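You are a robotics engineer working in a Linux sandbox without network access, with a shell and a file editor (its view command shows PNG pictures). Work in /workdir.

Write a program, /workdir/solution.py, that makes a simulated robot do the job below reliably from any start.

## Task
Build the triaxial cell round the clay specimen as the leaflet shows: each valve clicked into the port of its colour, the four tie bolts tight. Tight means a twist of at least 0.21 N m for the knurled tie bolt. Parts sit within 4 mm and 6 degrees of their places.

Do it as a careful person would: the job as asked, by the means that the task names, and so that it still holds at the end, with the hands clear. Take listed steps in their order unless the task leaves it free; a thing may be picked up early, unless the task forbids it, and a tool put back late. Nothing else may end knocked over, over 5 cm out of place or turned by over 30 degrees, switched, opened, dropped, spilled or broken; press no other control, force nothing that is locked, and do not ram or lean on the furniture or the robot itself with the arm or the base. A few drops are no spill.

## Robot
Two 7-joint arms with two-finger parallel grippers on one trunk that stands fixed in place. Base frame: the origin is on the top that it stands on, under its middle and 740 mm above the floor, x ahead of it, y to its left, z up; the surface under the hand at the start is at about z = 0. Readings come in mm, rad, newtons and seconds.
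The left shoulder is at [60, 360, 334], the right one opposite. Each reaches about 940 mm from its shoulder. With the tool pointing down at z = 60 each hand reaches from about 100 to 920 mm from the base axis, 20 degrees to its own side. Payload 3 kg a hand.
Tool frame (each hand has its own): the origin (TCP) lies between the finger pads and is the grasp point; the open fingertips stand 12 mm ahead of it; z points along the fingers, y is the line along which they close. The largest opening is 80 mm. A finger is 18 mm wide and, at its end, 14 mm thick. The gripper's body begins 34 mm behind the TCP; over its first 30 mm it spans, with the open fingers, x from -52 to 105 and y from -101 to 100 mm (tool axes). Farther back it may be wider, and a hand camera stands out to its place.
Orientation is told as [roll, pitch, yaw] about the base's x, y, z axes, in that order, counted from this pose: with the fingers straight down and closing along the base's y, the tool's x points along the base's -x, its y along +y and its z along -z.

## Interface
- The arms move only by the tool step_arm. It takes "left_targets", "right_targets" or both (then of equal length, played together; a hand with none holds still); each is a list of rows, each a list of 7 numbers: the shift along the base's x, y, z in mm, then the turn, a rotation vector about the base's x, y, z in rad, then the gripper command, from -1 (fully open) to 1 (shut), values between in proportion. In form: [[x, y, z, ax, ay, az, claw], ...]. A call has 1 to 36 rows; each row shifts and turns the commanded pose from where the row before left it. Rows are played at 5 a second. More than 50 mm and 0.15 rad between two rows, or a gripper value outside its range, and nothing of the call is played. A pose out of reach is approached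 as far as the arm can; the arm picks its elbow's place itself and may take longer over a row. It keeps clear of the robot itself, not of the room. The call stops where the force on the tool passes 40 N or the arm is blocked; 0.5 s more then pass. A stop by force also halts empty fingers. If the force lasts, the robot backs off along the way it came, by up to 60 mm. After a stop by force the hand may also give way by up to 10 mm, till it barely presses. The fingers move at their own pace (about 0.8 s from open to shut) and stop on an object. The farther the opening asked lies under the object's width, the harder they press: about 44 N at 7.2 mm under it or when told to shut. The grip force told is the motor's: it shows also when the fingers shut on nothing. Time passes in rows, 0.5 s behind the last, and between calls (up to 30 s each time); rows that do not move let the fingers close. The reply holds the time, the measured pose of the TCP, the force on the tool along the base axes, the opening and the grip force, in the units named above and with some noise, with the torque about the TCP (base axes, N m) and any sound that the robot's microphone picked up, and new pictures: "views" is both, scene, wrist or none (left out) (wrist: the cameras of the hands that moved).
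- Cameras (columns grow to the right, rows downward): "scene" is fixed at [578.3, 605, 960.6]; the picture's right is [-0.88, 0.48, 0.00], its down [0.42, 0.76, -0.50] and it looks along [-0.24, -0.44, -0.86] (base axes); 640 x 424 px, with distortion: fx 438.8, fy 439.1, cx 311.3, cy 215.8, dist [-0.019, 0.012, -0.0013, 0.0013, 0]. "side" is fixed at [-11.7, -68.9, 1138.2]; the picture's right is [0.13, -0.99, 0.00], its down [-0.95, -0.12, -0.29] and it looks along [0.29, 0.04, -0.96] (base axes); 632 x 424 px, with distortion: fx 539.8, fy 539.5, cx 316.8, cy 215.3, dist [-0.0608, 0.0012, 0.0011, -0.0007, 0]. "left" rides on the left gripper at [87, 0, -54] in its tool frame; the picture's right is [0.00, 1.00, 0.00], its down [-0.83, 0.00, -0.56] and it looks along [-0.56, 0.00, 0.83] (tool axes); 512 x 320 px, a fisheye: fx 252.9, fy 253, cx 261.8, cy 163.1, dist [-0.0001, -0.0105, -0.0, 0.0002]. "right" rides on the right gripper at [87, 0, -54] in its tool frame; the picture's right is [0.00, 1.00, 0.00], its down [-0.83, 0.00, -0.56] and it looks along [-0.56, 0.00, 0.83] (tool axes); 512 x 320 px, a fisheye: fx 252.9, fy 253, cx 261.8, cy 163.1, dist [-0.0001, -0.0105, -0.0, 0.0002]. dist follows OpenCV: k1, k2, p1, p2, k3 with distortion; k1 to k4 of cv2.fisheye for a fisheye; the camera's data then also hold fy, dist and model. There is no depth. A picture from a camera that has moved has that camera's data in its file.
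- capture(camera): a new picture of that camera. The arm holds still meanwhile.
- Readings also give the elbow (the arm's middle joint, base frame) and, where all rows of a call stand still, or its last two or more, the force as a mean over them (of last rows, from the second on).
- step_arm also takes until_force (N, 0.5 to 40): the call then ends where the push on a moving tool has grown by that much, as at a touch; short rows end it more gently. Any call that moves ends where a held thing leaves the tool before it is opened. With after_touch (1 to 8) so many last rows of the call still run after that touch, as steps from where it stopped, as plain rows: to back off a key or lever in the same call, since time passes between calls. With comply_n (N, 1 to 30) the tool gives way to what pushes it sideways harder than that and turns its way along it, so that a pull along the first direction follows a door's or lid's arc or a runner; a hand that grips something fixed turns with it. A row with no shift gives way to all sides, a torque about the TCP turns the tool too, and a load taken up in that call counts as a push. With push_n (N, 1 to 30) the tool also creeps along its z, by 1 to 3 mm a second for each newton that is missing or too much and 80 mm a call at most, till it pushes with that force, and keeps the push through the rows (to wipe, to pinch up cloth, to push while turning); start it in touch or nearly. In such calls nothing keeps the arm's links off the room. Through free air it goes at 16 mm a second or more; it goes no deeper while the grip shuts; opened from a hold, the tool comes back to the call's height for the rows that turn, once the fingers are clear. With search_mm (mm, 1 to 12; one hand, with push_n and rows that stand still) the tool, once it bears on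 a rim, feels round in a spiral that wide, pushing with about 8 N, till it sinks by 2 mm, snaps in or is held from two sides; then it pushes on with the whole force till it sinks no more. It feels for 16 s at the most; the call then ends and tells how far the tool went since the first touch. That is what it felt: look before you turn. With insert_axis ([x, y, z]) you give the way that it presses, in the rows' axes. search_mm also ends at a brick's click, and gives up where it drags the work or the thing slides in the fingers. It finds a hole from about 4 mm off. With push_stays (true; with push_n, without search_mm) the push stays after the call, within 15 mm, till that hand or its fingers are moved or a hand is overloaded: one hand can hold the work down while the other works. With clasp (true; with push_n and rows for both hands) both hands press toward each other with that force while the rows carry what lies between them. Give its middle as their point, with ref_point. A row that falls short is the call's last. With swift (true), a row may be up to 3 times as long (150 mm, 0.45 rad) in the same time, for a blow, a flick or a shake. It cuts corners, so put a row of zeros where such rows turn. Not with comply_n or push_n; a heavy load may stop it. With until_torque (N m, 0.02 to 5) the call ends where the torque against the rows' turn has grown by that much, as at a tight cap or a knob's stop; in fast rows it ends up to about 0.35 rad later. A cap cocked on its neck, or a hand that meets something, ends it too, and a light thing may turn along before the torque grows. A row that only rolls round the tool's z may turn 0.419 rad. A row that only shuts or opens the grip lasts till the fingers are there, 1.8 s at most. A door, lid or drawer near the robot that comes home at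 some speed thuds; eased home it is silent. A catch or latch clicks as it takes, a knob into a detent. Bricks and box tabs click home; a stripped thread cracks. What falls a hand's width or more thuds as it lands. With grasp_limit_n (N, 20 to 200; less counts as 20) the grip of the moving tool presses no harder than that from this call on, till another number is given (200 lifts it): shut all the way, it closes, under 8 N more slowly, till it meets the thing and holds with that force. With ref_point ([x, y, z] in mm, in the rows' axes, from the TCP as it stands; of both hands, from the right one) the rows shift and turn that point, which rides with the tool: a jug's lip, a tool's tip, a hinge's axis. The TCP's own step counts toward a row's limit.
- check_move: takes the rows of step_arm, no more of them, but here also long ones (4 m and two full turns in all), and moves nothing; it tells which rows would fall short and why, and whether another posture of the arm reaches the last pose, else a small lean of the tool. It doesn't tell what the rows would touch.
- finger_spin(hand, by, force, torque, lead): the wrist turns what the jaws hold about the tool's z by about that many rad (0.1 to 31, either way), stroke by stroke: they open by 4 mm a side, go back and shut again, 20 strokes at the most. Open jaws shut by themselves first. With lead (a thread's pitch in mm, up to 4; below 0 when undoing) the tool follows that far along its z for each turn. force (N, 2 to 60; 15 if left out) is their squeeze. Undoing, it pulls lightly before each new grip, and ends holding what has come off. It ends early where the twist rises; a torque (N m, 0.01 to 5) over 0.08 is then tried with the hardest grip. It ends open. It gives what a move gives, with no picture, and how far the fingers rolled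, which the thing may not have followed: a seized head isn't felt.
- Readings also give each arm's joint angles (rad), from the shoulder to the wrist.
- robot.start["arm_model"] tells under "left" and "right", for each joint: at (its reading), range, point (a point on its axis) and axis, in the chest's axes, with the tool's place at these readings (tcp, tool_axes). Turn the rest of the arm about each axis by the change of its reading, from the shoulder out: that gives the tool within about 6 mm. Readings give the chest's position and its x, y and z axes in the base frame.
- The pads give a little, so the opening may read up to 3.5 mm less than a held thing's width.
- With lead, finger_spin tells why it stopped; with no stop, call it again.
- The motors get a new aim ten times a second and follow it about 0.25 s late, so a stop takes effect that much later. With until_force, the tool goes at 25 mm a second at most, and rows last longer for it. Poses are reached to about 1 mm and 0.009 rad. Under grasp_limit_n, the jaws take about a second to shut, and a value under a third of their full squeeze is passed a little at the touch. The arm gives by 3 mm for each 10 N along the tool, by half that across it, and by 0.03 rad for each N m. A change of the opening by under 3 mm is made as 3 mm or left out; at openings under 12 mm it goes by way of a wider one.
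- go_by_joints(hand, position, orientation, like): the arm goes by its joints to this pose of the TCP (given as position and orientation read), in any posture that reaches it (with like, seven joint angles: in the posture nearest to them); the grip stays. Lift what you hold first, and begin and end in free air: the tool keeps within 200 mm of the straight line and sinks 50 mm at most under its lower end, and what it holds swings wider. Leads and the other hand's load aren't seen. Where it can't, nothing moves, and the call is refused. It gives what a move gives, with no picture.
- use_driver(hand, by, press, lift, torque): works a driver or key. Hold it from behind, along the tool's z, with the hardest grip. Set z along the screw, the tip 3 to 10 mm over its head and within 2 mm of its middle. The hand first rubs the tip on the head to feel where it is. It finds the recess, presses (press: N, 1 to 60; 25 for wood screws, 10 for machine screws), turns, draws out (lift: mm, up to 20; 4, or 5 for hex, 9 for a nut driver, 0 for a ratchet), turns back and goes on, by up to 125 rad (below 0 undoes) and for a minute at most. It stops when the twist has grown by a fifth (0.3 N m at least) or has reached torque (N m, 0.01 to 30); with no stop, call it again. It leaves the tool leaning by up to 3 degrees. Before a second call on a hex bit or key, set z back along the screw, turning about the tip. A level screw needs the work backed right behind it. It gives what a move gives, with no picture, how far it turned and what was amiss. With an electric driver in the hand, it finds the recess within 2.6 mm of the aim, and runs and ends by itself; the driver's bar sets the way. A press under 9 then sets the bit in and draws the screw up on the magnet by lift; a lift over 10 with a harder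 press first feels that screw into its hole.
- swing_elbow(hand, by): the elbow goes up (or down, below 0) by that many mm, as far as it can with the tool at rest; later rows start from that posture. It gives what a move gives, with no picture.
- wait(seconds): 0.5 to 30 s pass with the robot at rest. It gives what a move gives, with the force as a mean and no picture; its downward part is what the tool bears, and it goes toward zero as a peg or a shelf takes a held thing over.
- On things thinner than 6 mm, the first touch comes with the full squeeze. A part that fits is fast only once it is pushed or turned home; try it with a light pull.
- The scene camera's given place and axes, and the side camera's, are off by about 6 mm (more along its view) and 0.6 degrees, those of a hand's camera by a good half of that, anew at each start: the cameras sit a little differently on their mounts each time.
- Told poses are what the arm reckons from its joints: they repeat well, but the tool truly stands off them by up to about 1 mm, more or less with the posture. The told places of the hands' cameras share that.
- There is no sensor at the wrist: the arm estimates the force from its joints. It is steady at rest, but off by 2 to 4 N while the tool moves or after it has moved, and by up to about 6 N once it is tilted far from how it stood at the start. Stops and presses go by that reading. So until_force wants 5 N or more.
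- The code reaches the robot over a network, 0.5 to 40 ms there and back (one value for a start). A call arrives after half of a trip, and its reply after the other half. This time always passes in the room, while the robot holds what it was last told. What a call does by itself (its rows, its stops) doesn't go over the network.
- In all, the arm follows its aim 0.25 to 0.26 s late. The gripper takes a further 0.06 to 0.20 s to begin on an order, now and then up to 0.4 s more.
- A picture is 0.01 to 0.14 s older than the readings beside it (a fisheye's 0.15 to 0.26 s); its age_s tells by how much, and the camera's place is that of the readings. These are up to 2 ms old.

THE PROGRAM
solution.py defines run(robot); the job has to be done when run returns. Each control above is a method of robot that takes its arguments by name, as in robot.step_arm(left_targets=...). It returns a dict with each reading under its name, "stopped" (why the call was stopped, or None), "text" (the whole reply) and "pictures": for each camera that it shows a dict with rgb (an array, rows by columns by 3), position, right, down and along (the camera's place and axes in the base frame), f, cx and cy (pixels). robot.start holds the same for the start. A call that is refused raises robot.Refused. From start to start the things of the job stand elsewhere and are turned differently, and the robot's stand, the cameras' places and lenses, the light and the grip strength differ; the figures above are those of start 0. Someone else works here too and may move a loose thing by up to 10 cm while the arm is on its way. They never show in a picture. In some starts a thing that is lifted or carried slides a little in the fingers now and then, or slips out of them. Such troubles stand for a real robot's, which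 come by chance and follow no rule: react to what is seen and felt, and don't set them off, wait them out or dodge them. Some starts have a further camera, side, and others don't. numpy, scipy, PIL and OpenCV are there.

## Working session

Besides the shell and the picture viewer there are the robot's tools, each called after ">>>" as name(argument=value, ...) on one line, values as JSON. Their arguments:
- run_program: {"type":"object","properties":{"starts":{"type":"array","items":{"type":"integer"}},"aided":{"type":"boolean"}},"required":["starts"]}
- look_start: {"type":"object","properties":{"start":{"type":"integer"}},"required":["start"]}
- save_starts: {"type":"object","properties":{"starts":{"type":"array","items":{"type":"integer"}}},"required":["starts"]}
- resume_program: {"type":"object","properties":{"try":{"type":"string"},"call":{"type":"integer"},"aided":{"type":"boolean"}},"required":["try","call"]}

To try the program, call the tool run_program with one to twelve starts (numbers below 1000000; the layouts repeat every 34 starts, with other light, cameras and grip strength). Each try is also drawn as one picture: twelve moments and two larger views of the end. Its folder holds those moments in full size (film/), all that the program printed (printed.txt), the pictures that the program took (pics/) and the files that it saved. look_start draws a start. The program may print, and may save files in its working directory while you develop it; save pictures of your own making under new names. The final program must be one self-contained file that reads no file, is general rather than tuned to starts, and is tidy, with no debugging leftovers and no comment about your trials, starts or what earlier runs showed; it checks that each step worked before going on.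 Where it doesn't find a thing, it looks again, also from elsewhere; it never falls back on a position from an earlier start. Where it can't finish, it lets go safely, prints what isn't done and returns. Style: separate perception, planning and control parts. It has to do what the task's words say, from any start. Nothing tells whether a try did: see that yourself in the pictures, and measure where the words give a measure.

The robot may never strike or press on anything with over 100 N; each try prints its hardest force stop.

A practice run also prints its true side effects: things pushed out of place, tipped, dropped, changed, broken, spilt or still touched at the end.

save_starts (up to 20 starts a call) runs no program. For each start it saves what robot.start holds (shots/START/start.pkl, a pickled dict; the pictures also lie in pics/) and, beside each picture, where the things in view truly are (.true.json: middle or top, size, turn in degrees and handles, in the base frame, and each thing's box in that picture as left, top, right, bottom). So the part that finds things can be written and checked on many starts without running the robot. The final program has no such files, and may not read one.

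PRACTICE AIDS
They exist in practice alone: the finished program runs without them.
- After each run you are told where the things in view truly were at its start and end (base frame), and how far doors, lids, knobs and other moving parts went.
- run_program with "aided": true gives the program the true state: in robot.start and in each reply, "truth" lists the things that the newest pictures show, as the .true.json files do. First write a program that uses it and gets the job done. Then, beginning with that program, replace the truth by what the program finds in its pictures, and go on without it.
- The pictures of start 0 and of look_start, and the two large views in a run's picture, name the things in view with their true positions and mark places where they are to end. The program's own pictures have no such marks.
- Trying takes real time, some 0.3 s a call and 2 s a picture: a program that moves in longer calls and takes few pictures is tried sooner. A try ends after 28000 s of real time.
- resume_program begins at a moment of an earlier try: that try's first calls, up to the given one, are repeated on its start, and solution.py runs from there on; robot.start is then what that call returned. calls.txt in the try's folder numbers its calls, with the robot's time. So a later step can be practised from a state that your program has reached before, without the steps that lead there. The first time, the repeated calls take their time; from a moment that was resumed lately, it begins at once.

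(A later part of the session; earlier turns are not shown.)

```bash
cd /workdir; cat src/g_moves.py src/h_ctrl.py
```

```text
# ============================================================================
# Planning: where a hand may go to look, to grasp and to put down
# ============================================================================

YAWS = np.radians(np.arange(-180, 180, 15))
SURVEY_POINTS = [(470, 60), (130, 110), (250, 260), (480, 290), (480, 540), (230, 550)]


def standing(cost, pose):
    return Option(cost, [pose, pose], None)


def parking_options(side):
    return [standing(abs(yaw - 1), Pose.tool(vec(260, side * 740, 430), side * yaw)) for yaw in (1.0, 0.7, 1.3)]


def viewing_options(eye, point, distance, yaw=0.0, insist=0.3):
    """Tool poses that aim the hand's camera at a point, best of all from straight above."""
    options = []
    for turned, tilt, farther in itertools.product(YAWS[::2], (0.6, 0.45, 0.3), (0, 50, 120)):
        sight = Pose.tool(point, yaw + turned, tilt).R @ eye.mount([0, 0, distance + farther])
        cost = 3 * (0.6 - tilt) + insist * abs(turned) + farther / 200
        options.append(standing(cost, Pose.tool(point - sight, yaw + turned, tilt)))
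    return options


def hovering_options(point, height, yaw):
    """Upright tool poses straight above a point, near that height and yaw."""
    return [standing(4 * abs(turned) + higher / 30, Pose.tool(vec(point[:2], height + higher), yaw + turned))
            for turned in (0, 0.3, -0.3, 0.6, -0.6) for higher in (0, 30, 60, 100, 150)]


# height and offset place the TCP on the part; width is what the jaws then read.
Grip = namedtuple("Grip", "height offset opening force width release lean")
GRIPS = {
    "valve": Grip(45, 0, 32, 200, 19, 28, 0.0),
    "ring": Grip(13, 43, 22, 30, 6.8, 16, 0.15),
    "stone": Grip(13, 0, 52, 30, 36.5, 46, 0.0),
    "specimen": Grip(62, 0, 52, 20, 37.8, 48, 0.75),
    "cap": Grip(16, 0, 52, 30, 37.2, 48, 0.3),
    "chamber": Grip(134, 43, 22, 200, 7, 16, 0.3),
    "plate": Grip(35, 0, 48, 200, 32, 44, 0.3),
    "bolt": Grip(184, 0, 42, 200, 27.5, 38, 0.3),
    "piston": Grip(106, 0, 28, 200, 12, 22, 0.3),
    "anvil": Grip(16, 0, 40, 30, 25.6, 36, 0.45),
}
# A part that lies or stands on its head is held low, so that the other hand can take its top.
LOW_GRIPS = {
    "valve": Grip(19, 0, 28, 200, 15, 28, 0.0),
    "specimen": Grip(32, 0, 52, 20, 37.8, 48, 0.0),
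    "cap": Grip(3, 0, 52, 30, 37.2, 48, 0.0),
    "bolt": Grip(125, 0, 22, 200, 7.5, 20, 0.0),
    "piston": Grip(58, 0, 26, 200, 11.5, 24, 0.0),
    "anvil": Grip(3, 0, 40, 30, 25.6, 36, 0.0),
}
HOVER = 60.0
FINGERTIP = 12.0


def from_above(cost, tool, lift=HOVER, note=None):
    return Option(cost, [tool, tool.shifted(lift * EZ)], note)


def tip_depth(tool):
    """How far below the TCP the fingertips' lowest corner is."""
    return FINGERTIP * abs(tool.axis[2]) + 9 * abs(tool.R[2, 0])


def off_the_table(tool):
    """The pose drawn back along the fingers until their tips clear the table."""
    return tool.shifted(max(tip_depth(tool) + 1.5 - tool.p[2], 0) * tool.axis / tool.axis[2])


def grasps(name, pose):
    """The ways to grasp a part, whether it stands, lies or stands on its head."""
    kind, upness = kind_of(name), pose.axis[2]
    if upness > 0.8:
        return upright_grasps(pose, GRIPS[kind])
    if kind not in LOW_GRIPS:
        return []
    grip = LOW_GRIPS[kind]
    if upness < -0.8:
        return upright_grasps(pose, grip._replace(height=grip.height - 4))
    point, yaw = pose(grip.height * EZ) + 5 * EZ, bearing(pose.axis)
    return [from_above(5 * abs(askew) + 10 * abs(tilt), off_the_table(Pose.tool(point, yaw + askew, tilt)), note=grip)
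            for askew in (0, 0.2, -0.2) for tilt in (0, 0.15, -0.15)]


def upright_grasps(pose, grip):
    tilts = np.arange(-5, 6) * 0.15
    lean = turn_onto(EZ, pose.axis * np.sign(pose.axis[2]))
    options = []
    for yaw, tilt, offset in itertools.product(YAWS, tilts[np.abs(tilts) < grip.lean + 0.01], sorted({grip.offset, -grip.offset})):
        R = lean @ Pose.tool(pose.p, yaw, tilt).R
        tool = off_the_table(Pose(pose(grip.height * EZ) + offset * R[:, 1], R))
        options.append(from_above(8 * abs(tilt), tool, HOVER + 15, grip))
    return options


def footprint(name, pose):
    """Points round a turned part as it is seen from above."""
    sections = TURNED[kind_of(name)]
    if abs(pose.axis[2]) > 0.8:
        return pose.p + circle(max(sections)[0], 0, 48)
    rim = [np.linspace([0, -r, z], [0, r, z], 21) for r, *ends in sections for z in ends]
    rim += [np.linspace([0, s * r, a], [0, s * r, b], 21) for r, a, b in sections for s in (1, -1)]
    return np.vstack(rim) @ [np.zeros(3), np.cross(EZ, pose.axis), pose.axis] + pose.p


def middle_of(name, pose):
    return pose(TURNED[kind_of(name)][-1][2] / 2 * EZ)


def pinches(name, pose):
    """Any grasps of a small part that will do for taking it out of a tight corner."""
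    kind = kind_of(name)
    if kind == "valve" and abs(pose.axis[2]) < 0.8:
        return lying_pinches(name, pose)
    if kind not in ("stone", "cap", "anvil") or pose.axis[2] < 0.8:
        return []
    touched = pose((TURNED[kind][0][2] - 3.5) * EZ)
    tools = [(tilt, Pose.tool(touched, yaw, tilt)) for yaw in YAWS for tilt in (-0.3, -0.45, -0.6, 0.7, 0.85, 1.0)]
    return [from_above(6 * abs(tilt), off_the_table(backed_off(tool, 6)), HOVER, GRIPS[kind]) for tilt, tool in tools]


def lying_pinches(name, pose):
    """Grasps from side to side or from end to end, wherever the pads find faces that lie opposite each other."""
    rim, centre = footprint(name, pose), middle_of(name, pose)
    options = []
    for askew in np.radians(np.arange(0, 360, 10)):
        yaw = bearing(pose.axis) + askew
        ahead, aside = heading(yaw), heading(yaw + np.pi / 2)
        x, y = (rim - centre) @ ahead, (rim - centre) @ aside
        for middle in np.arange(x.min() + 2, x.max(), 2.0):
            pad, swept = np.abs(x - middle) < 8, np.abs(x - middle) < 11
            low, high = y[swept].min(), y[swept].max()
            first, second = x[pad & (y < y[pad].min() + 0.6)], x[pad & (y > y[pad].max() - 0.6)]
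            skew = max(first.min() - second.max(), second.min() - first.max(), 0) / np.ptp(y[pad])
            if (skew < 0.35 and np.ptp(y[pad]) > 40) or (abs(wrap(askew, np.pi)) < 0.55 and np.ptp(y[pad]) > 14):
                point = centre + middle * ahead + (low + high) / 2 * aside
                opening = 6 * np.ceil((high - low + 5) / 6)
                grip = Grip(dot(point - pose.p, pose.axis), 0, opening, 30, None, opening + 3, 0)
                cost = 5 * abs(wrap(askew, np.pi / 2)) + abs(middle - 2.5 * np.cos(askew)) / 8
                options += [from_above(cost + 6 * abs(tilt), off_the_table(Pose.tool(point, yaw, tilt)), HOVER, grip)
                            for tilt in (0, 0.3, -0.3, -0.47, 0.7)]
    return options


def shoves(room, name, pose, distance=45.0):
    """Ways to push a low part along the table with one finger of the open hand, to where there is more room."""
    if kind_of(name) not in ("valve", "cap", "anvil") or pose.p[2] > 25:
        return []
    centre, grip = middle_of(name, pose) * [1, 1, 0], Grip(0, 0, 80, 0, None, 80, 0)
    rim, options = footprint(name, pose) - centre, []
    for yaw, side in itertools.product(YAWS, (1, -1)):
        ahead, way = heading(yaw), side * heading(yaw + np.pi / 2)
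        x, y = rim @ ahead, rim @ way
        open_by = room.tool_gaps(centre + distance * way, np.eye(3), np.array([[0, 0, 80, 60], [0, 0, 12, 24.0]]))
        cost = np.maximum(vec(24, 12) - open_by, 0).sum() / 8
        for off, tilt in itertools.product((0, 6, -6, 12, -12), (0, -0.3, -0.47, 0.35)):
            if (np.abs(x - off) < 5).any():
                tips = centre + off * ahead + (y[np.abs(x - off) < 11].min() - 3 + grip.opening / 2) * way
                start = off_the_table(Pose.tool(tips, yaw, tilt))
                end = start.shifted(distance * way)
                poses = [end.shifted(HOVER * EZ), end, start, start.shifted(HOVER * EZ)]
                options.append(Option(cost + abs(off) / 5 + 3 * abs(tilt), poses, grip))
    return options


def lowest_point(solids):
    return min(s.pose.p[2] - np.abs(s.pose.R[2]) @ s.half - s.rounding * norm(s.pose.R[2, :2]) for s in solids)


def free_spots(room, tool, name, held, carried):
    """Ways to put a held part down on an open stretch of table, where it is easy to grasp again."""
    if angle_between((tool * held).axis, settled(name, tool * held).axis) > 0.2:
        tool = Pose(tool.p, turn_onto(tool.axis, -EZ) @ tool.R)
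    tool = tool.shifted(-min(lowest_point(solids_of({name: tool * held})) - 0.5, tool.p[2] - tip_depth(tool) - 1.5) * EZ)
    shifts = np.vstack([circle(distance, 0, 16) for distance in (25, 50, 80, 120, 170, 240)])
    twists = np.array([vec(shift, 0, 0, yaw) for shift in shifts for yaw in (0, 0.8, -0.8, 1.6, -1.6, 3.0)])
    tools = [tool.nudged(twist) for twist in twists]
    retake = tool.inverse() * min(grasps(name, settled(name, tool * held)), key=lambda option: option.cost).way[0]
    p, R = map(np.array, zip(*((t(retake.p), t.R @ retake.R) for t in tools)))
    load = load_spheres(name, held)
    clear = np.array([room.tool_gaps(t.p, t.R, load).min() for t in tools])
    cost = crowding(ease(room.tool_gaps(p, R, carried) - 6, carried[:, 3])) + np.maximum(35 - clear, 0) / 3
    cost += norm(twists[:, :3]) / 60 + np.abs(twists[:, 5]) / 2
    return [from_above(c, t) for c, gap, t in zip(cost, clear, tools)
            if np.isfinite(c) and gap > 8 and 90 < t.p[0] < 500 and abs(t.p[1]) < 420]


def closed_on(tool, pose, grip):
    """Where a part lies in the tool frame once the jaws have shut on it and squared it."""
    held = tool.inverse() * pose
    point = held(grip.height * EZ)
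    squared = turn_onto(held.axis, EY * np.sign(held.axis[1]) if abs(held.axis[1]) > 0.7 else unit(held.axis * [1, 0, 1]))
    point[1] = np.sign(point[1]) * grip.offset
    return Pose(point - squared @ held.axis * grip.height, squared @ held.R)


def aligned(tool, held, point, axis=EZ, square_to=None):
    """The pose near that tool pose which sets a held part on a point and along an axis.

    With square_to, its sides also come parallel to that yaw.
    """
    R = turn_onto(tool.R @ held.axis, axis) @ tool.R
    if square_to is not None:
        R = turn(EZ * wrap(square_to - bearing(R @ held.R[:, 0]), np.pi / 2)) @ R
    return Pose(point - R @ held.p, R)


def setting_options(held, point, lift, square_to=None):
    yaws = YAWS if square_to is None else YAWS[::6]
    return [from_above(0, aligned(Pose.tool(point, yaw), held, point, EZ, square_to), lift) for yaw in yaws]


def backed_off(tool, by=HOVER):
    return tool.shifted(-by * tool.axis)


def offering_options(held, height, side):
    """Ways for a hand on that side to hold a part out, top first, to the other hand."""
    options = []
    best_slope = np.clip(0.8 - 0.5 * np.arctan2(held.axis[2], -held.axis[0]), 0, 0.9)
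    for x, y, z, yaw, slope in itertools.product((330, 250, 410), (0, -80, 80), (300, 380, 460), (0, 0.5, -0.5), (0, -0.3)):
        tool = Pose.tool([x, y, z], yaw - side * np.pi / 2, -best_slope - slope)
        axis = tool.R @ -EX
        tool = aligned(tool, held, tool.p - height * axis, axis)
        cost = abs(x - 330) / 150 + abs(y) / 150 + (z - 300) / 60 + abs(yaw) + abs(slope)
        options.append(Option(cost, [tool, backed_off(tool)], None))
    return options


def taking_options(giver, part, grip):
    """Grasps, from its top, of a part that another tool holds low."""
    closing = unit(giver.R[:, 1] - part.axis * dot(giver.R[:, 1], part.axis))
    options = []
    for y, tilt in itertools.product((closing, -closing), (0, 0.2, -0.2, 0.4, -0.4)):
        tool = Pose(part(grip.height * EZ), turn(tilt * y) @ np.array([np.cross(y, -part.axis), y, -part.axis]).T)
        options.append(Option(3 - 3 * dot(tool.R[:, 0], giver.axis) + 15 * abs(tilt), [tool, backed_off(tool)], grip))
    return options


def swung(pose, pivot, point, by):
    """The pose turned about a pivot, so that a point which rides with it is shifted by that much."""
    R = turn_onto(point - pivot, point + by - pivot)
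    return Pose(pivot + R @ (pose.p - pivot), R @ pose.R)


def likeliest_spot(misses, spread, catch=1.0):
    """Where to try next for a hole that lies within spread (x, y) of nought and was missed at those spots."""
    spots = grid(*np.outer(spread, np.linspace(-4, 4, 33)), 0)[:, :2]
    belief = np.exp(-norm(spots / spread) ** 1.5)
    for miss in misses:
        belief *= 0.03 + ramp(norm(spots - miss), 0.6 * catch, 1.4 * catch)
    return spots[(ramp(cdist(spots, spots), 1.4 * catch, 0.6 * catch) @ belief).argmax()]


Stroke = namedtuple("Stroke", "angle opening")


def winding_options(head, angles):
    """Ways to come down on a bolt's head and to turn it by strokes."""
    options = []
    for yaw, angle in itertools.product(YAWS[::2], angles):
        way = [Pose.tool(head, yaw - share * angle) for share in (1, 2 / 3, 1 / 3, 0)] + [Pose.tool(head + 45 * EZ, yaw)]
        options.append(Option(1.5 * (max(angles) - angle), way, Stroke(angle, GRIPS["bolt"].release)))
    return options


# ============================================================================
# Control
# ============================================================================

class Trouble(Exception):
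    """A step did not go as planned; it can be tried again."""


class Arm:
    """One arm with its gripper and camera."""

    OPEN = 80.0

    def __init__(self, rig, hand):
        self.rig, self.robot, self.hand = rig, rig.robot, hand
        self.chain = Chain(rig.robot.start, hand)
        self.eye = Eye()
        if hand in rig.robot.start["pictures"]:
            self.eye.note(self.pose, rig.robot.start["pictures"][hand])
        self.asked_opening = self.OPEN
        self.load = self.held = self.grip = None
        self.way_out = None
        self.shunned = []

    def reading(self, name):
        return np.array(self.rig.reply[f"{self.hand}_{name}"], float)

    @property
    def q(self):
        return self.reading("joint angles")

    @property
    def pose(self):
        return Pose(self.reading("position"), Rotation.from_euler("xyz", self.reading("orientation")).as_matrix() @ TOOL_DOWN)

    @property
    def opening(self):
        return float(self.reading("width"))

    @property
    def force(self):
        return self.reading("wrist_force")

    @property
    def holds(self):
        return self.load is not None and self.opening > 0.45 * self.grip.width

    def carried(self, opening=None, load=True):
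        """Spheres round all that rides with the tool."""
        parts = [self.chain.hand, finger_spheres(self.opening if opening is None else opening)]
        if load and self.load:
            parts.append(load_spheres(self.load, self.held))
        return np.vstack(parts)

    def spheres(self, q=None, load=True):
        """Spheres round the whole arm, as it stands or in posture q."""
        carried = self.carried(load=load)
        centres = self.chain.spheres(self.q if q is None else q, carried)
        return np.c_[centres, vec(self.chain.links[:, 3], carried[:, 3])]

    def call(self, control, **arguments):
        try:
            self.rig.reply = getattr(self.robot, control)(**arguments)
        except self.robot.Refused as refusal:
            raise Trouble(f"{control} was refused: {refusal}") from None
        self.rig.sounds += [line for line in self.rig.reply["text"].splitlines() if line.startswith("heard")]
        return self.rig.reply

    def play(self, twists, **options):
        """Plays rows; returns why they were stopped, or None."""
        rows = [[*map(float, twist), 1 - 2 * self.asked_opening / self.OPEN] for twist in twists]
        for first in range(0, len(rows), 36):
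            reply = self.call("step_arm", **{f"{self.hand}_targets": rows[first:first + 36]}, **options)
            if reply["stopped"]:
                return reply["stopped"]
        return None

    def shift(self, twist, speed, **options):
        count = int(np.ceil(max(norm(twist[:3]) / (speed / 5), norm(twist[3:]) / 0.1, 1)))
        return self.play([twist / count] * count, **options)

    def glide(self, pose, speed=100.0, **options):
        """A straight move that is meant to meet nothing.  After a push, the first try falls short."""
        for _ in range(2):
            stopped = self.shift(self.pose.twist_to(pose), speed, **options)
            if stopped:
                raise Trouble(f"the {self.hand} hand was stopped: {stopped}")
            if norm(self.pose.p - pose.p) < 5:
                return
        raise Trouble(f"the {self.hand} hand does not get there")

    def way_to(self, pose, along=0.0):
        """The shift that a point that far up the load, or else the TCP, has to make to get to a tool pose."""
        point = self.held(along * EZ) if self.load else np.zeros(3)
        return pose(point) - self.pose(point)

    def settle(self, pose, within=0.7, along=0.0):
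        """Trims the tool's pose, which a single move reaches to about 1 mm."""
        for _ in range(3):
            way = self.way_to(pose, along)
            if norm(self.pose.twist_to(pose)[3:]) > 0.011:
                self.glide(pose, 40)
            elif norm(way) > within:
                self.glide(self.pose.shifted(way), 40)

    def feel(self, by, force=6.0, speed=10.0):
        """Moves until the tool is pushed back with that force; tells whether it was."""
        return self.shift(vec(by, 0, 0, 0), speed, until_force=force) is not None

    def set_opening(self, opening, force=None):
        self.asked_opening = float(np.clip(opening, 0, self.OPEN))
        self.play([np.zeros(6)], **({} if force is None else {"grasp_limit_n": force}))

    def is_held_down(self):
        """Tells by a light pull whether the thing in the jaws is fast; puts it down again if it is not."""
        height = self.pose.p[2]
        fast = self.feel(5 * EZ, 6) and self.pose.p[2] - height < 2.5
        if not fast:
            self.feel(-7 * EZ)
        return fast

    def roll(self, angle, step=0.4, **options):
        """Turns about the tool's own axis, clockwise as seen from the wrist."""
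        count = int(np.ceil(abs(angle) / step))
        return self.play([vec(0, 0, 0, self.pose.axis * angle / count)] * count, **options)

    def rolled_since(self, pose):
        """How far the upright tool has turned clockwise from that pose."""
        return (pose.yaw - self.pose.yaw + 0.3) % (2 * np.pi) - 0.3

    def wind(self, angle, step):
        """Turns what the jaws hold, unless it resists; returns how far it went and whether it did resist."""
        start = self.pose
        stopped = self.roll(angle, step, until_torque=0.3)
        if stopped and "torque" not in stopped:
            raise Trouble(f"the {self.hand} hand was stopped in a turn: {stopped}")
        return self.rolled_since(start), stopped is not None

    def rest(self, seconds=0.5):
        self.call("wait", seconds=seconds)

    def go_to_posture(self, q, halvings=4):
        """A straight joint move.  One that is refused is made in halves, a short one by rows."""
        pose = self.chain.pose(q)
        try:
            reply = self.call("go_by_joints", hand=self.hand, position=pose.p.tolist(),
                              orientation=Rotation.from_matrix(pose.R @ TOOL_DOWN).as_euler("xyz").tolist(),
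                              like=self.chain.to_ask_for(q).tolist())
        except Trouble:
            if np.abs(q - self.q).max() < 0.12:
                return self.glide(pose)
            if not halvings:
                raise
            self.go_to_posture((self.q + q) / 2, halvings - 1)
            return self.go_to_posture(q, halvings - 1)
        if reply["stopped"]:
            raise Trouble(f"the {self.hand} arm was stopped on its way: {reply['stopped']}")

    def distance_from(self, q):
        """How far any part of the arm is from where it would be in posture q."""
        here, there = self.chain.spheres(np.array([self.q, q]), self.chain.hand)
        return norm(here - there).max()


class Rig:
    """Both arms, and what is known of the things around them."""

    def __init__(self, robot):
        self.robot, self.reply = robot, robot.start
        self.arms = {hand: Arm(self, hand) for hand in ("left", "right")}
        self.things = {}
        self.sounds = []
        self.rng = np.random.default_rng(0)

    def other(self, arm):
        return self.arms["right" if arm.hand == "left" else "left"]

    def room(self, arm, without=(), other_q=None):
        other = self.other(arm)
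        spheres = other.spheres(other_q, other.load not in without)
        return Room(arm.chain, other.chain, spheres, solids_of(self.things, without), arm.shunned)

    def look(self, arm):
        """A picture from an arm's camera, taken at rest."""
        arm.rest()
        picture = self.robot.capture(camera=arm.hand)["pictures"][arm.hand]
        arm.eye.note(arm.pose, picture)
        links = arm.spheres()[np.flatnonzero(arm.chain.link_of < 4)]
        view = View(picture, arm.eye, arm.opening, np.vstack([links, self.other(arm).spheres(load=False)]))
        return view.behind(MAST + [s for a in self.arms.values() for s in robot_solids(a.chain)])

    def travel(self, arm, goal):
        """Takes an arm to a posture through free air."""
        for _ in range(4):
            if arm.distance_from(goal) < 3:
                return
            path = Router(self.room(arm), arm.q, goal, arm.carried(), arm.load is not None, self.rng).route()
            if path is None:
                raise Trouble(f"no way for the {arm.hand} arm")
            for leg in [leg for a, b in zip([arm.q] + path, path) for leg in legs(arm.chain, a, b)]:
                arm.go_to_posture(leg)
                if arm.distance_from(leg) > 30:
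                    break
            else:
                return
        raise Trouble(f"the {arm.hand} arm does not take the planned posture")
```

```bash
cd /workdir; cat src/j_job.py
```

```text
# ============================================================================
# The job
# ============================================================================

WayOut = namedtuple("WayOut", "point direction")


class Workshop:
    """The robot's moves, looks and grasps, of which the steps of the job are made."""

    def __init__(self, robot):
        self.rig = Rig(robot)
        self.things, self.arms = self.rig.things, list(self.rig.arms.values())
        self.parked = {}
        self.fitted = []
        self.lost = {}

    # ---- getting about ----

    def plans(self, arm, options, without=(), opening=None, load=True, other_q=None):
        """The options that the arm can follow, best first."""
        room = self.rig.room(arm, without, other_q)
        steps = 1 if all(o.way[0] is o.way[-1] for o in options) else 4
        return best_ways(room, arm.hand, options, arm.carried(opening, load), arm.q, steps)

    def best_for_either(self, options, name):
        """The best plan of either arm for grasping a part, with the other arm parked; or None."""
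        plans = []
        for arm, opening in itertools.product(self.arms, sorted({option.note.opening for option in options})):
            group = [option for option in options if option.note.opening == opening]
            plans += self.plans(arm, group, [name], opening, other_q=self.parked[self.rig.other(arm).hand])[:1]
        return min(plans, key=lambda plan: plan.cost, default=None)

    @contextmanager
    def shunning(self, arm, posture):
        """A posture in which the arm fails is shunned from then on."""
        try:
            yield
        except Trouble:
            if arm.holds or not arm.load:
                arm.shunned.append(posture)
            raise

    def travel(self, arm, posture):
        with self.shunning(arm, posture):
            self.rig.travel(arm, posture)

    def go(self, arm, options, **how):
        """Takes the arm to the entry of the best option, and returns that option."""
        plans = self.plans(arm, options, **how)
        if not plans:
            raise Trouble(f"the {arm.hand} hand has no room")
        self.travel(arm, plans[0].entry)
        return plans[0].option

    def enter(self, plan):
        """Clears the other arm away, and brings the plan's arm to its entry."""
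        arm = self.rig.arms[plan.hand]
        self.park(self.rig.other(arm))
        arm.set_opening(plan.option.note.opening)
        self.travel(arm, plan.entry)
        return arm

    def park(self, arm):
        if arm.hand not in self.parked:
            self.go(arm, parking_options(arm.chain.side))
            self.parked[arm.hand] = arm.q
        self.rig.travel(arm, self.parked[arm.hand])

    def approach(self, arm, tool, direction=EZ, short=0.0, guarded=0.0):
        """Lines up with a pose and goes straight in, to that much short of it; the guarded end goes by feel."""
        start = tool.shifted(direction * dot(arm.pose.p - tool.p, direction))
        if norm(arm.pose.twist_to(start) * vec(1, 1, 1, 100, 100, 100)) > 2:
            arm.glide(start, 60)
        arm.way_out = WayOut(start.p, direction)
        if dot(arm.pose.p - tool.p, direction) > short + guarded + 3:
            arm.glide(tool.shifted((short + guarded) * direction), 70)
        if guarded:
            arm.settle(tool.shifted((short + guarded) * direction))
            arm.glide(tool.shifted(short * direction), 25, until_force=9)
        arm.settle(tool.shifted(short * direction))

    def lower(self, arm, tool, force=6.0, beyond=0.0, speed=8.0, along=0.0):
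        """Lowers the load gently to a tool pose, or a little beyond; returns by how much it stayed short."""
        arm.feel(arm.way_to(tool, along) - beyond * EZ, force, speed)
        self.check_grip(arm)
        return arm.pose.p[2] - tool.p[2]

    def leave(self, arm):
        """Takes the hand back out the way it came in."""
        if arm.way_out:
            point, direction = arm.way_out
            arm.glide(arm.pose.shifted(direction * dot(point - arm.pose.p, direction)), 80)
            arm.way_out = None

    # ---- looking ----

    def survey(self, yaw=0.0):
        """Pictures of the whole table, taken from above everything on it."""
        views = []
        self.things["unseen"] = Pose()
        try:
            for arm in self.arms:
                self.park(self.rig.other(arm))
                arm.set_opening(arm.OPEN)
                side, own = arm.chain.side, []
                for x, y in SURVEY_POINTS[::side]:
                    self.go(arm, viewing_options(arm.eye, vec(x, side * y, 0), 430, side * yaw, 0.3 + abs(yaw)))
                    own.append(self.rig.look(arm))
                arm.eye.white = np.median([view.table_colour() for view in own], axis=0)
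                views += own
        finally:
            del self.things["unseen"]
        return views

    def calibrate(self, arm):
        """Turns the hand round above the base, at two heights, to learn how its camera sits."""
        self.park(self.rig.other(arm))
        base, views = self.things["base"], []
        for height, yaws in ((260, (-3, -1, 1, 3)), (130, (3.4, 1.2, -1.2, -3.4))):
            for yaw in yaws:
                for plan in self.plans(arm, hovering_options(base([0, -24, 0]), height, yaw * np.pi / 4))[:1]:
                    self.travel(arm, plan.entry)
                    views.append(self.of(self.rig.look(arm), "base"))
        fit = calibrate(views, base)
        if fit is None or fit.quality < 0.7:
            raise Trouble(f"the {arm.hand} camera's pictures of the base do not agree")
        self.things["base"] = fit.pose
        return fit

    def get_bearings(self):
        """Finds all things on the table, and learns how the two cameras sit."""
        views = self.survey()
        stock = take_stock(views)
        if len(stock) <= len(STOCK):
            views += self.survey(np.pi / 2)
            stock = take_stock(views)
        if not {"base", "leaflet", "bolt rack"} <= set(stock):
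            raise Trouble("the base, the leaflet or the bolt rack is not seen")
        self.things.update(stock)
        for arm in self.arms[::-1]:
            self.calibrate(arm)
        self.things.update(take_stock(views), base=self.things["base"])

    def of(self, view, name):
        """The view as far as nothing else hides that part in it."""
        loads = {arm.load: arm.pose * arm.held for arm in self.arms if arm.load}
        return view.behind(solids_of({**self.things, **loads}, [name]))

    @property
    def landmark(self):
        """The part by which the cell is found: the base, until the plate hides it."""
        return "plate" if "plate" in self.fitted else "base"

    def note(self, name, pose):
        """Notes where a part is; the rest of the cell goes along with its landmark."""
        if name == self.landmark == "plate":
            pose = Pose.flat(pose.p, self.things[name].yaw + wrap(pose.yaw - self.things[name].yaw, np.pi / 2))
        if name == self.landmark:
            moved = pose * self.things[name].inverse()
            self.things.update({part: moved * self.things[part] for part in ["base"] + self.fitted if part in self.things})
        self.things[name] = pose
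        self.lost.pop(name, None)

    def locate(self, view, name):
        """Finds a resting part in a close view, at its known place or not far from it."""
        view, known = self.of(view, name), self.things[name]
        fit = measure_around([view], name, known)
        pose = fit.pose
        if fit.quality < look_of(name).least - 0.05:
            pose = find([view], name, self.things, [(resting_as(name, known), known.p, 130)])
        if pose is None:
            self.lost[name] = known
            raise Trouble(f"the {name} is not where it was")
        self.note(name, pose)
        return self.things[name]

    def view_from(self, point, distance, yaw):
        """A picture of a point, taken by the nearest free hand."""
        arm = min((arm for arm in self.arms if not arm.load), key=lambda arm: norm(arm.chain.shoulder - point))
        self.park(self.rig.other(arm))
        arm.set_opening(arm.OPEN)
        self.go(arm, viewing_options(arm.eye, point, distance, yaw, 1.0))
        return self.rig.look(arm)

    def seek(self, name):
        """Looks for a part round where it was last, from several sides, and then all over the table."""
        last, pose = self.lost.get(name), None

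        def found_in(views, centre, reach):
            trials = [(resting_as(name, last), last.p, 130)] if last else []
            if name != self.landmark:
                trials += hiding_places(name, self.things, centre, reach)
            return find([self.of(view, name) for view in views], name, self.things, trials)

        if name != self.landmark:
            self.things.pop(name, None)
        if last:
            pose = found_in([self.view_from(last.p - 50 * heading(yaw), 310, yaw) for yaw in (0, 2.1, -2.1)], last.p, 190)
        for yaw in (0.0, np.pi / 2) if not any(arm.load for arm in self.arms) else ():
            pose = pose or found_in(self.survey(yaw), TABLE_MIDDLE, TABLE_REACH)
        if pose is None:
            raise Trouble(f"the {name} is not to be found")
        self.note(name, pose)

    # ---- grasping and letting go ----

    def check_grip(self, arm):
        if not arm.holds:
            raise Trouble(f"the {arm.load} has left the hand")

    def check_load(self, arm, view):
        """Makes sure that the hand still holds its load, and sees how it lies there now."""
        self.check_grip(arm)
        fit = measure_held(view, arm.load, arm.held)
        if fit.quality > 0.3:
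            arm.held = fit.pose

    def grasp(self, arm, name, pose, grip):
        tool = arm.pose
        arm.set_opening(0, grip.force)
        width = arm.opening
        if abs(width - grip.width) > 3 if grip.width else width < 5:
            arm.set_opening(grip.opening)
            raise Trouble(f"the jaws shut to {width:.0f} mm on the {name}")
        arm.load, arm.grip, arm.held = name, grip._replace(width=width), closed_on(tool, pose, grip)

    def let_go(self, arm):
        """Opens the jaws; returns where that leaves the load."""
        pose = arm.pose * arm.held
        arm.set_opening(arm.grip.release)
        arm.load = None
        return pose

    def reach_for(self, name, options_for):
        """Brings a hand above a part by the best of options_for(name, pose), and takes a close look.

        Returns the arm, and the plan with its way corrected by that look.
        """
        for _ in range(4):
            planned = self.things[name]
            plan = self.best_for_either(options_for(name, planned), name)
            if plan is None:
                raise Trouble(f"no hand has room at the {name}")
            arm, spot = self.enter(plan), plan.option.note.height * EZ
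            pose = self.locate(self.rig.look(arm), name)
            twist = vec(pose(spot) - planned(spot), rotvec_of(turn_onto(planned.axis, pose.axis)))
            if norm(twist[:3]) < 4 and norm(twist[3:]) < 0.15:
                return arm, plan._replace(option=plan.option._replace(way=[tool.nudged(twist) for tool in plan.option.way]))
        raise Trouble(f"the {name} does not keep its place")

    def pick(self, name, options_for):
        """Picks a part up; returns the arm."""
        arm, plan = self.reach_for(name, options_for)
        with self.shunning(arm, plan.inner):
            self.approach(arm, plan.option.way[0], guarded=26)
            self.grasp(arm, name, self.things[name], plan.option.note)
        del self.things[name]
        self.leave(arm)
        self.check_grip(arm)
        return arm

    def shoves(self, name, pose):
        return shoves(self.rig.room(self.arms[0], [name]), name, pose)

    def shove(self, name):
        """Pushes a part along the table with one finger."""
        arm, plan = self.reach_for(name, self.shoves)
        _, end, start, _ = plan.option.way
        with self.shunning(arm, plan.inner):
            self.approach(arm, start, guarded=26)
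            self.things[name] = self.lost[name] = self.things[name].shifted(0.8 * (end.p - start.p))
            arm.glide(end, 25, until_force=12)
        self.leave(arm)
        self.seek(name)

    def work_free(self, name):
        """Moves a part that lies in a tight corner to where it can be grasped properly."""
        def cost_of(options_for):
            plan = self.best_for_either(options_for(name, self.things[name]), name)
            return plan.cost if plan else np.inf

        for _ in range(4):
            direct = cost_of(grasps)
            if direct < 7:
                return
            pinched, shoved = cost_of(pinches) + 2, cost_of(self.shoves) + 6
            if direct <= min(pinched, shoved):
                return
            if pinched <= shoved:
                self.set_aside(self.pick(name, pinches))
            else:
                self.shove(name)

    def set_aside(self, arm):
        """Puts the load down on an open stretch of table."""
        name = arm.load
        self.park(self.rig.other(arm))
        spots = free_spots(self.rig.room(arm), arm.pose, name, arm.held, arm.carried(arm.grip.release, load=False))
        tool = self.go(arm, spots, opening=arm.grip.release, load=False).way[0]
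        self.approach(arm, tool, short=20)
        self.lower(arm, tool, speed=15)
        pose = self.let_go(arm)
        self.things[name] = settled(name, pose)
        self.leave(arm)
        self.locate(self.rig.look(arm), name)

    def hand_over(self, giver):
        """Passes a part that is held low to the other hand, which takes its top; returns that arm."""
        taker, name = self.rig.other(giver), giver.load
        grip = GRIPS[kind_of(name)]
        self.check_load(giver, self.rig.look(giver))
        for _ in range(3):
            held = giver.held
            grip = grip._replace(height=max(grip.height, giver.grip.height + 24, held.inverse().p[2] + 24))
            for offer in self.plans(giver, offering_options(held, grip.height, giver.chain.side)):
                tool = offer.option.way[0]
                takes = self.plans(taker, taking_options(tool, tool * held, grip), [name], grip.opening, other_q=offer.inner)
                if takes:
                    break
            else:
                self.set_aside(giver)
                raise Trouble(f"the hands have no room to pass the {name}")
            self.travel(giver, offer.inner)
            self.check_load(giver, self.rig.look(giver))
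            if angle_between(held.axis, giver.held.axis) < 0.12:
                break
        taker.set_opening(grip.opening)
        self.travel(taker, takes[0].entry)
        view = self.rig.look(taker)
        self.check_grip(giver)
        pose = measure([view], name, giver.pose * giver.held, vec(1.5, 1.5, 1.5, 0.01, 0.01, 0.01), reach=6).pose
        take = min((o.way[0] for o in taking_options(giver.pose, pose, grip)), key=lambda t: norm(taker.pose.twist_to(t)[3:]))
        self.approach(taker, take, -take.axis, guarded=18)
        self.grasp(taker, name, pose, grip)
        self.let_go(giver)
        giver.way_out = WayOut(backed_off(giver.pose).p, -giver.pose.axis)
        self.leave(giver)
        self.leave(taker)
        return taker

    def take(self, name):
        """Gets a part into a hand, by its top; returns the arm."""
        arm = next((arm for arm in self.arms if arm.load == name), None)
        if arm and arm.grip.width and arm.held.axis[2] < -0.85:
            return arm
        if arm and abs(arm.held.axis[1]) > 0.7:
            self.set_aside(arm)
            arm = None
        if arm is None:
            if name not in self.things:
                self.seek(name)
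            self.work_free(name)
            arm = self.pick(name, grasps)
        return arm if arm.held.axis[2] < -0.7 else self.hand_over(arm)

    def recover(self):
        """Brings the hands back into free air after a trouble, and looks for what has gone astray."""
        for arm in sorted(self.arms, key=lambda arm: arm.way_out is None):
            arm.rest()
            if arm.load and not arm.holds:
                self.lost[arm.load], arm.load = settled(arm.load, arm.pose * arm.held), None
            if not arm.load and arm.asked_opening == 0:
                arm.set_opening(arm.grip.release)
            self.leave(arm)
        for name in list(self.lost):
            self.seek(name)
```

```bash
cd /workdir; cat src/k_steps.py
```

```text
# Where each stacked part's underside comes to rest, and the height that it must clear to get there.
SEATS = {"ring": (22.0, 44), "stone 1": (44.0, 44), "specimen": (50.4, 50.4), "stone 2": (126.4, 126.4),
         "cap": (132.8, 132.8), "chamber": (27.0, 154), "plate": (161.0, 167)}
PLATE_TOP = SEATS["plate"][0] + PLATE_FACE
BUSH_TOP = 207.0
VALVE_SEAT = 12.0
THREAD_START, NEARLY_HOME, THREAD_END = 19.3, 12.7, 11.5
LEAD = 1.25 / (2 * np.pi)
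LAST_PULL, AT_ONCE = 0.7, 0.6
PISTON_SEAT = 147.0
ANVIL_SOCKET = 6.5
PATIENCE = 6000.0


class Builder(Workshop):
    """The steps of the leaflet."""

    def __init__(self, robot):
        super().__init__(robot)
        self.caught, self.snug = set(), set()
        self.attempt = 0

    # ---- setting a part on the cell ----

    def refit(self, view, name):
        """The pose of a part of the cell, brought up to date if there is a view."""
        if view:
            self.locate(view, self.landmark)
            if self.landmark == "plate":
                base = measure([self.of(view, "base")], "base", self.things["base"], vec(1, 1, 0, 0, 0, 0.01), reach=3)
                if base.quality > 0.7 and base.seen > 60:
                    self.things["base"] = base.pose
        return self.things[name]

    def seat_on(self, name, height, point=(0, 0, 0)):
        """A seat is a function from a view, or None, to a point and the direction up from it."""
        return lambda view: (vec(self.refit(view, name)(point)[:2], height), EZ)

    def bring(self, arm, seat, lift):
        """Carries the load to that high above its seat, and returns the tool pose that sets it there."""
        self.park(self.rig.other(arm))
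        beneath = [name for name in ["base"] + self.fitted if kind_of(name) not in ("valve", "bolt")]
        for _ in range(3):
            yaw = self.things["base"].yaw if arm.load == "plate" else None
            planned = self.go(arm, setting_options(arm.held, seat(None)[0], lift, yaw), without=beneath, load=False).way[0]
            tool = self.aim(arm, planned, seat)
            change = planned.twist_to(tool)
            if norm(change[:3]) < 12 and norm(change[3:]) < 0.2:
                return tool
        raise Trouble(f"the {arm.load} does not come to its place")

    def aim(self, arm, tool, seat):
        """Corrects a tool pose for setting the load on its seat, by a picture of both."""
        view = self.rig.look(arm)
        self.check_load(arm, view)
        point, axis = seat(view)
        return aligned(tool, arm.held, point, axis, self.things["base"].yaw if arm.load == "plate" else None)

    def hover(self, arm, seat, depth):
        """Brings the load to just above what lies depth above its seat; returns the seated tool pose."""
        first = self.bring(arm, seat, depth + 35)
        self.approach(arm, first, first.R @ arm.held.axis, depth + 8)
        tool = self.aim(arm, first, seat)
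        if norm(tool.p - first.p) > 12:
            raise Trouble(f"the {arm.load} or its place has moved")
        return tool

    def dab(self, arm, tool, sink, pivot=0.0):
        """Dabs round an opening with the load's end until that sinks in; returns how far off it went in.

        At the tool pose the end is thought to be level with the opening's rim.  Once in, it sinks
        freely by sink.  With a pivot, the load is not shifted but swung about a point that far up it.
        """
        end, up = tool(arm.held.p), tool.R @ arm.held.axis
        axes = np.array([np.cross(tool.R[:, 1], up), tool.R[:, 1], up])
        spread = vec(0.7 + norm(arm.held.p) / 250, 0.7) * (1 + self.attempt / 3)
        rim, touches = -0.5, []
        for _ in range(25):
            offset = likeliest_spot([t[:2] for t in touches if t[2] > rim - sink / 2], spread) @ axes[:2]
            trial = swung(tool, end + pivot * up, end, offset) if pivot else tool.shifted(offset)
            above = trial.shifted((rim + (3 if touches else 4.5)) * up)
            if pivot:
                arm.glide(above, 40)
            arm.settle(above, 0.5, pivot)
            self.lower(arm, trial.shifted((rim - sink - 1) * up), along=pivot)
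            touch = axes @ (arm.pose(arm.held.p) - end)
            if touch[2] < rim - sink / 2:
                return touch[:2] @ axes[:2]
            rim = max(rim, touch[2])
            touches.append(touch)
            arm.glide(arm.pose.shifted((rim + 3 - touch[2]) * up), 20)
        raise Trouble(f"the {arm.load} does not find its way in")

    def thread(self, arm, seat, depth, sink):
        """Feeds the load's end into an opening that lies depth above its seat; returns the seated tool pose."""
        tool = self.hover(arm, seat, depth)
        return tool.shifted(self.dab(arm, tool.shifted(depth * tool.R @ arm.held.axis), sink))

    def start_rod(self, arm, seat, depth, sink):
        """Starts a long rod into its hole in the plate and stands it straight; returns the seated tool pose.

        Where its end goes in tells how it hangs in the fingers.
        """
        tool = self.hover(arm, seat, depth)
        point, up, closing = tool(arm.held.p), tool.R @ arm.held.axis, tool.R[:, 1]
        offset = 0.8 * self.dab(arm, tool.shifted(depth * up), sink)
        aside = closing * dot(offset, closing)
        arm.held = tool.inverse() * swung(tool * arm.held, tool.p, point, aside - offset)
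        tool = aligned(tool, arm.held, point + aside, up)
        arm.settle(tool.shifted(dot(arm.pose.p - tool.p, up) * up))
        return tool

    def release(self, arm, height):
        """Lets go of a part on the cell; returns a picture of it from where the hand has come to."""
        name, pose = arm.load, self.let_go(arm)
        self.things[name] = Pose.flat(vec(pose.p[:2], height), pose.yaw)
        self.fitted.append(name)
        self.leave(arm)
        return self.rig.look(arm)

    def inspect(self, name, view, allowed):
        """Makes sure that a part sits on the cell's axis; if not, it counts as not fitted."""
        for yaw in (0.0, 2.1, None):
            if view:
                if name != "plate":
                    self.refit(view, name)
                fit = measure_around([self.of(view, name)], name, self.things[name])
                if fit.quality > look_of(name).least - 0.05:
                    break
            if yaw is None:
                self.fitted.remove(name)
                self.lost[name] = self.things[name]
                raise Trouble(f"the {name} is not on the cell")
            view = self.view_from(self.things[name].p, 260, yaw)
        self.things[name] = fit.pose
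        marks = BOLT_HOLES if name == "plate" else np.zeros((1, 3))
        off = cdist(fit.pose(marks)[:, :2], self.things["base"](marks)[:, :2]).min(1).max()
        if off > min(allowed + 0.5 * self.attempt, 3.5):
            self.fitted.remove(name)
            raise Trouble(f"the {name} sits {off:.1f} mm off")

    # ---- the steps ----

    def fit_valve(self, name):
        if name in self.fitted:
            return
        arm = self.take(name)
        self.rig.sounds.clear()
        tool = self.thread(arm, self.seat_on("base", VALVE_SEAT, PORTS[VALVES.index(name)]), DECK + 0.6 - VALVE_SEAT, 2.9)
        unloaded = arm.force[2]
        for _ in range(14):
            if any("snap" in sound for sound in self.rig.sounds):
                return self.release(arm, VALVE_SEAT)
            if arm.force[2] - unloaded > 29 or arm.shift(vec(0.6 * (tool.p - arm.pose.p)[:2], -1.8, 0, 0, 0), 10):
                break
        raise Trouble(f"the {name} does not click")

    def fit_valves(self):
        """Fits the valves, each time the one that is easiest to grasp."""
        failures = {name: 0 for name in VALVES if name not in self.fitted}
        while failures:
            plans = {name: self.best_for_either(grasps(name, self.things[name]), name)
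                     for name in failures if name in self.things}
            name = min(failures, key=lambda name: 100 * failures[name] + (plans[name].cost if plans.get(name) else 50))
            try:
                self.persist(self.fit_valve, name, attempts=3)
                del failures[name]
            except Trouble:
                failures[name] += 1
                self.empty_hands()
                if failures[name] == 3:
                    raise

    def stack(self, name):
        view = None
        if name not in self.fitted:
            arm = self.take(name)
            height, clears = SEATS[name]
            let_go_at = SPIGOT_TOP + 0.7 if name == "ring" else height
            tool = self.hover(arm, self.seat_on("chamber" if name == "plate" else "base", let_go_at), clears - let_go_at)
            for level in sorted({clears - let_go_at + 3.5, 12 if name == "chamber" else 3.5}, reverse=True):
                if self.lower(arm, tool.shifted(level * EZ), 8 if level > 4 else 6, speed=25 if name == "chamber" else 8) > 3:
                    raise Trouble(f"something is in the way of the {name}")
                arm.settle(tool.shifted(level * EZ), 0.5)
            if self.lower(arm, tool, beyond=0 if name == "ring" else 1.5) > 2.5:
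                raise Trouble(f"the {name} does not go down to its seat")
            view = self.release(arm, height)
        self.inspect(name, view, 3.0 if name == "ring" else 2.0)

    def bolt_seat(self, name):
        """The line from a bolt's threaded hole in the base through the plate's hole above it."""
        def seat(view):
            above = self.refit(view, "plate")(BOLT_HOLES + PLATE_FACE * EZ)
            thread = self.things["base"](BOLT_HOLES[BOLTS.index(name)] + THREAD_START * EZ)
            return thread, unit(above[norm(above - thread).argmin()] - thread)
        return seat

    def find_thread(self, arm, tool):
        """Feels for the base's hole with a bolt that runs through the plate, near its seated tool pose."""
        lead_in = DECK - THREAD_START
        self.dab(arm, tool.shifted(lead_in * tool.R @ arm.held.axis), lead_in - 0.3, PLATE_TOP - 5 - DECK)

    def insert_bolt(self, name):
        if name in self.fitted:
            return
        arm = self.take(name)
        depth = PLATE_TOP - THREAD_START
        tool = self.start_rod(arm, self.bolt_seat(name), depth, 8.0)
        for height in np.linspace(depth - 10, 8, 4)[1:]:
            if self.lower(arm, tool.shifted(height * tool.R @ arm.held.axis), 10, speed=25, along=depth - height) > 3:
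                raise Trouble(f"the {name} sticks in the plate")
        self.find_thread(arm, tool)
        self.release(arm, THREAD_START)

    def head_of(self, name, view=None):
        """Where a bolt in the cell is to be gripped."""
        foot, up = self.bolt_seat(name)(view)
        return vec((foot + up * (PLATE_TOP - THREAD_START))[:2], self.things[name].p[2] + GRIPS["bolt"].height)

    def sink(self, name, by):
        """Notes that a bolt has gone down by that much."""
        bolt = self.things[name]
        self.things[name] = bolt.shifted(-min(by, bolt.p[2] - THREAD_END) * EZ)

    def sound(self, arm, name, tool):
        """Feels with the shut fingertips for a bolt's head, which may be lower than thought."""
        on_head = tool.shifted((TURNED["bolt"][1][2] - GRIPS["bolt"].height + FINGERTIP) * EZ)
        arm.set_opening(0, 20)
        self.approach(arm, on_head, short=THREAD_START - self.things[name].p[2] + 6)
        if not arm.feel(-18 * EZ):
            raise Trouble(f"the head of the {name} is not there")
        lower_by = on_head.p[2] - arm.pose.p[2]
        arm.glide(arm.pose.shifted(8 * EZ))
        arm.set_opening(GRIPS["bolt"].release)
        if abs(lower_by) > 1.5:
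            self.sink(name, lower_by)

    def strokes(self, name, angles, sounding=False):
        """Grips a bolt's head again and again; yields the arm and the angle that it may turn by each time."""
        grip, head = GRIPS["bolt"], self.head_of(name)
        plan = self.best_for_either(winding_options(head, angles), name)
        if plan is None:
            raise Trouble(f"no hand has room to turn the {name}")
        arm = self.enter(plan)
        aimed = plan.option.way[-2].shifted(self.head_of(name, self.rig.look(arm)) - head)

        def tool():
            return Pose(vec(aimed.p[:2], self.things[name].p[2] + grip.height), aimed.R)

        if sounding:
            self.sound(arm, name, tool())
        self.approach(arm, tool(), guarded=22)
        arm.way_out = WayOut(plan.option.way[-1].p, EZ)
        for _ in range(int(7 * np.pi / plan.option.note.angle) + 9):
            self.grasp(arm, name, Pose(tool().p - grip.height * EZ), grip)
            arm.load = None
            yield arm, plan.option.note.angle
            arm.set_opening(grip.release)
            arm.roll(-arm.rolled_since(aimed))
            arm.settle(tool())
        raise Trouble(f"the {name} turns and turns without getting tight")

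    def take_hand_off(self, arm):
        arm.set_opening(arm.grip.release)
        self.leave(arm)

    def run_down(self, name):
        """Starts a bolt in its thread, which a light pull proves, and screws it nearly home."""
        for count, (arm, stroke) in enumerate(self.strokes(name, (4.4, 3.2, 2.0), sounding=True)):
            to_go = (self.things[name].p[2] - NEARLY_HOME) / LEAD
            stroke = np.clip(to_go, 0.3, stroke)
            arm.shift(vec(0, 0, -0.7 if name in self.caught else -1.5, 0, 0, 0), 10)
            if arm.roll(stroke):
                raise Trouble(f"the {name} does not turn")
            height = arm.pose.p[2]
            if name in self.caught or arm.is_held_down():
                self.caught.add(name)
                self.sink(name, stroke * LEAD)
                if to_go - stroke < 0.3:
                    return self.take_hand_off(arm)
            elif count < 3:
                self.sink(name, height - arm.pose.p[2])
            else:
                arm.load = name
                self.find_thread(arm, arm.pose.shifted((THREAD_START - self.things[name].p[2]) * EZ))
                self.let_go(arm)
                self.sink(name, self.things[name].p[2] - THREAD_START)
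                raise Trouble(f"the {name} has not caught its thread")

    def draw_tight(self, name):
        """Turns a bolt until it resists two new grips at once, so that the fingers slip on it.

        That takes well over the twist asked for.  Returns the angle that it turned without resisting.
        """
        given, firm = 0.0, 0
        for arm, stroke in self.strokes(name, (2.0,) if name in self.snug else (3.8, 2.6, 2.0)):
            turned, resisted = arm.wind(stroke - LAST_PULL, 0.12)
            if resisted:
                arm.roll(LAST_PULL, 0.12)
            self.sink(name, turned * LEAD)
            given, firm = given + turned, firm + 1 if resisted and turned < AT_ONCE else 0
            if firm == 2:
                self.snug.add(name)
                self.take_hand_off(arm)
                return given

    def tighten(self):
        """Runs the bolts down and draws them tight crosswise, round by round, until none gives any more."""
        for name in BOLTS:
            self.persist(self.run_down, name, attempts=4)
        for _ in range(5):
            if max([self.persist(self.draw_tight, name, attempts=4) for name in BOLTS]) < 2 * AT_ONCE:
                return
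        print("The bolts still gave a little in the last round.")

    def fit_piston(self, name):
        """Pushes the piston through the bush, in which it rubs, down into the cap's recess."""
        if name in self.fitted:
            return
        arm = self.take(name)
        tool = self.start_rod(arm, self.seat_on("plate", PISTON_SEAT), BUSH_TOP - PISTON_SEAT, 5.0)
        for height in (38, 20, 9):
            if arm.shift(vec(arm.way_to(tool.shifted(height * EZ), BUSH_TOP - PISTON_SEAT - height - 20), 0, 0, 0), 15):
                raise Trouble("the piston sticks in the bush")
            arm.log_state()
        self.lower(arm, tool, 6, beyond=6, speed=5)
        for _ in range(2):
            if arm.pose.p[2] > tool.p[2] + 1:
                arm.shift(vec(0, 0, tool.p[2] - arm.pose.p[2], 0, 0, 0), 5)
                arm.log_state()
        if arm.pose.p[2] > tool.p[2] + 3:
            raise Trouble("the piston does not reach the cap's recess")
        self.release(arm, (arm.pose * arm.held).p[2])

    def fit_anvil(self, name):
        view = None
        if name not in self.fitted:
            arm = self.take(name)
            height = self.things["piston"].p[2] + TURNED["piston"][0][2] - ANVIL_SOCKET
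            self.thread(arm, self.seat_on("plate", height), ANVIL_SOCKET, ANVIL_SOCKET - 1)
            view = self.release(arm, height)
        self.inspect(name, view, 3.0)

    # ---- the whole ----

    def persist(self, step, *arguments, attempts=6):
        """Does a step; after a trouble it puts things right and tries again."""
        for self.attempt in range(attempts):
            try:
                if self.attempt:
                    self.recover()
                return step(*arguments)
            except Trouble as trouble:
                print(f"Trouble: {trouble}.")
                if self.attempt == attempts - 1 or self.rig.reply["clock"] > PATIENCE:
                    raise

    def empty_hands(self):
        """Gets the hands out of the work, and puts down on the table what they hold."""
        self.lost.clear()
        self.recover()
        for arm in self.arms:
            if arm.load:
                self.set_aside(arm)

    def stand_back(self):
        self.empty_hands()
        for arm in self.arms:
            self.park(arm)

    def steps(self):
        """The leaflet's steps in their order, each with its title."""
        def tried(step, *arguments):
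            return lambda: self.persist(step, *arguments)

        return [("finding the parts", tried(self.get_bearings)), ("valves", self.fit_valves),
                *[(name, tried(self.stack, name)) for name in SEATS],
                *[(name, tried(self.insert_bolt, name)) for name in BOLTS], ("tightening", self.tighten),
                ("piston", tried(self.fit_piston, "piston")), ("anvil", tried(self.fit_anvil, "anvil"))]


def run(robot):
    job = Builder(robot)
    steps = job.steps()
    try:
        while steps:
            steps[0][1]()
            steps.pop(0)
        print("The cell is built.")
    except Trouble:
        print("Not done:", ", ".join(title for title, _ in steps))
    try:
        job.persist(job.stand_back, attempts=3)
    except Trouble:
        print("The arms could not be taken back to their places of rest.")
```

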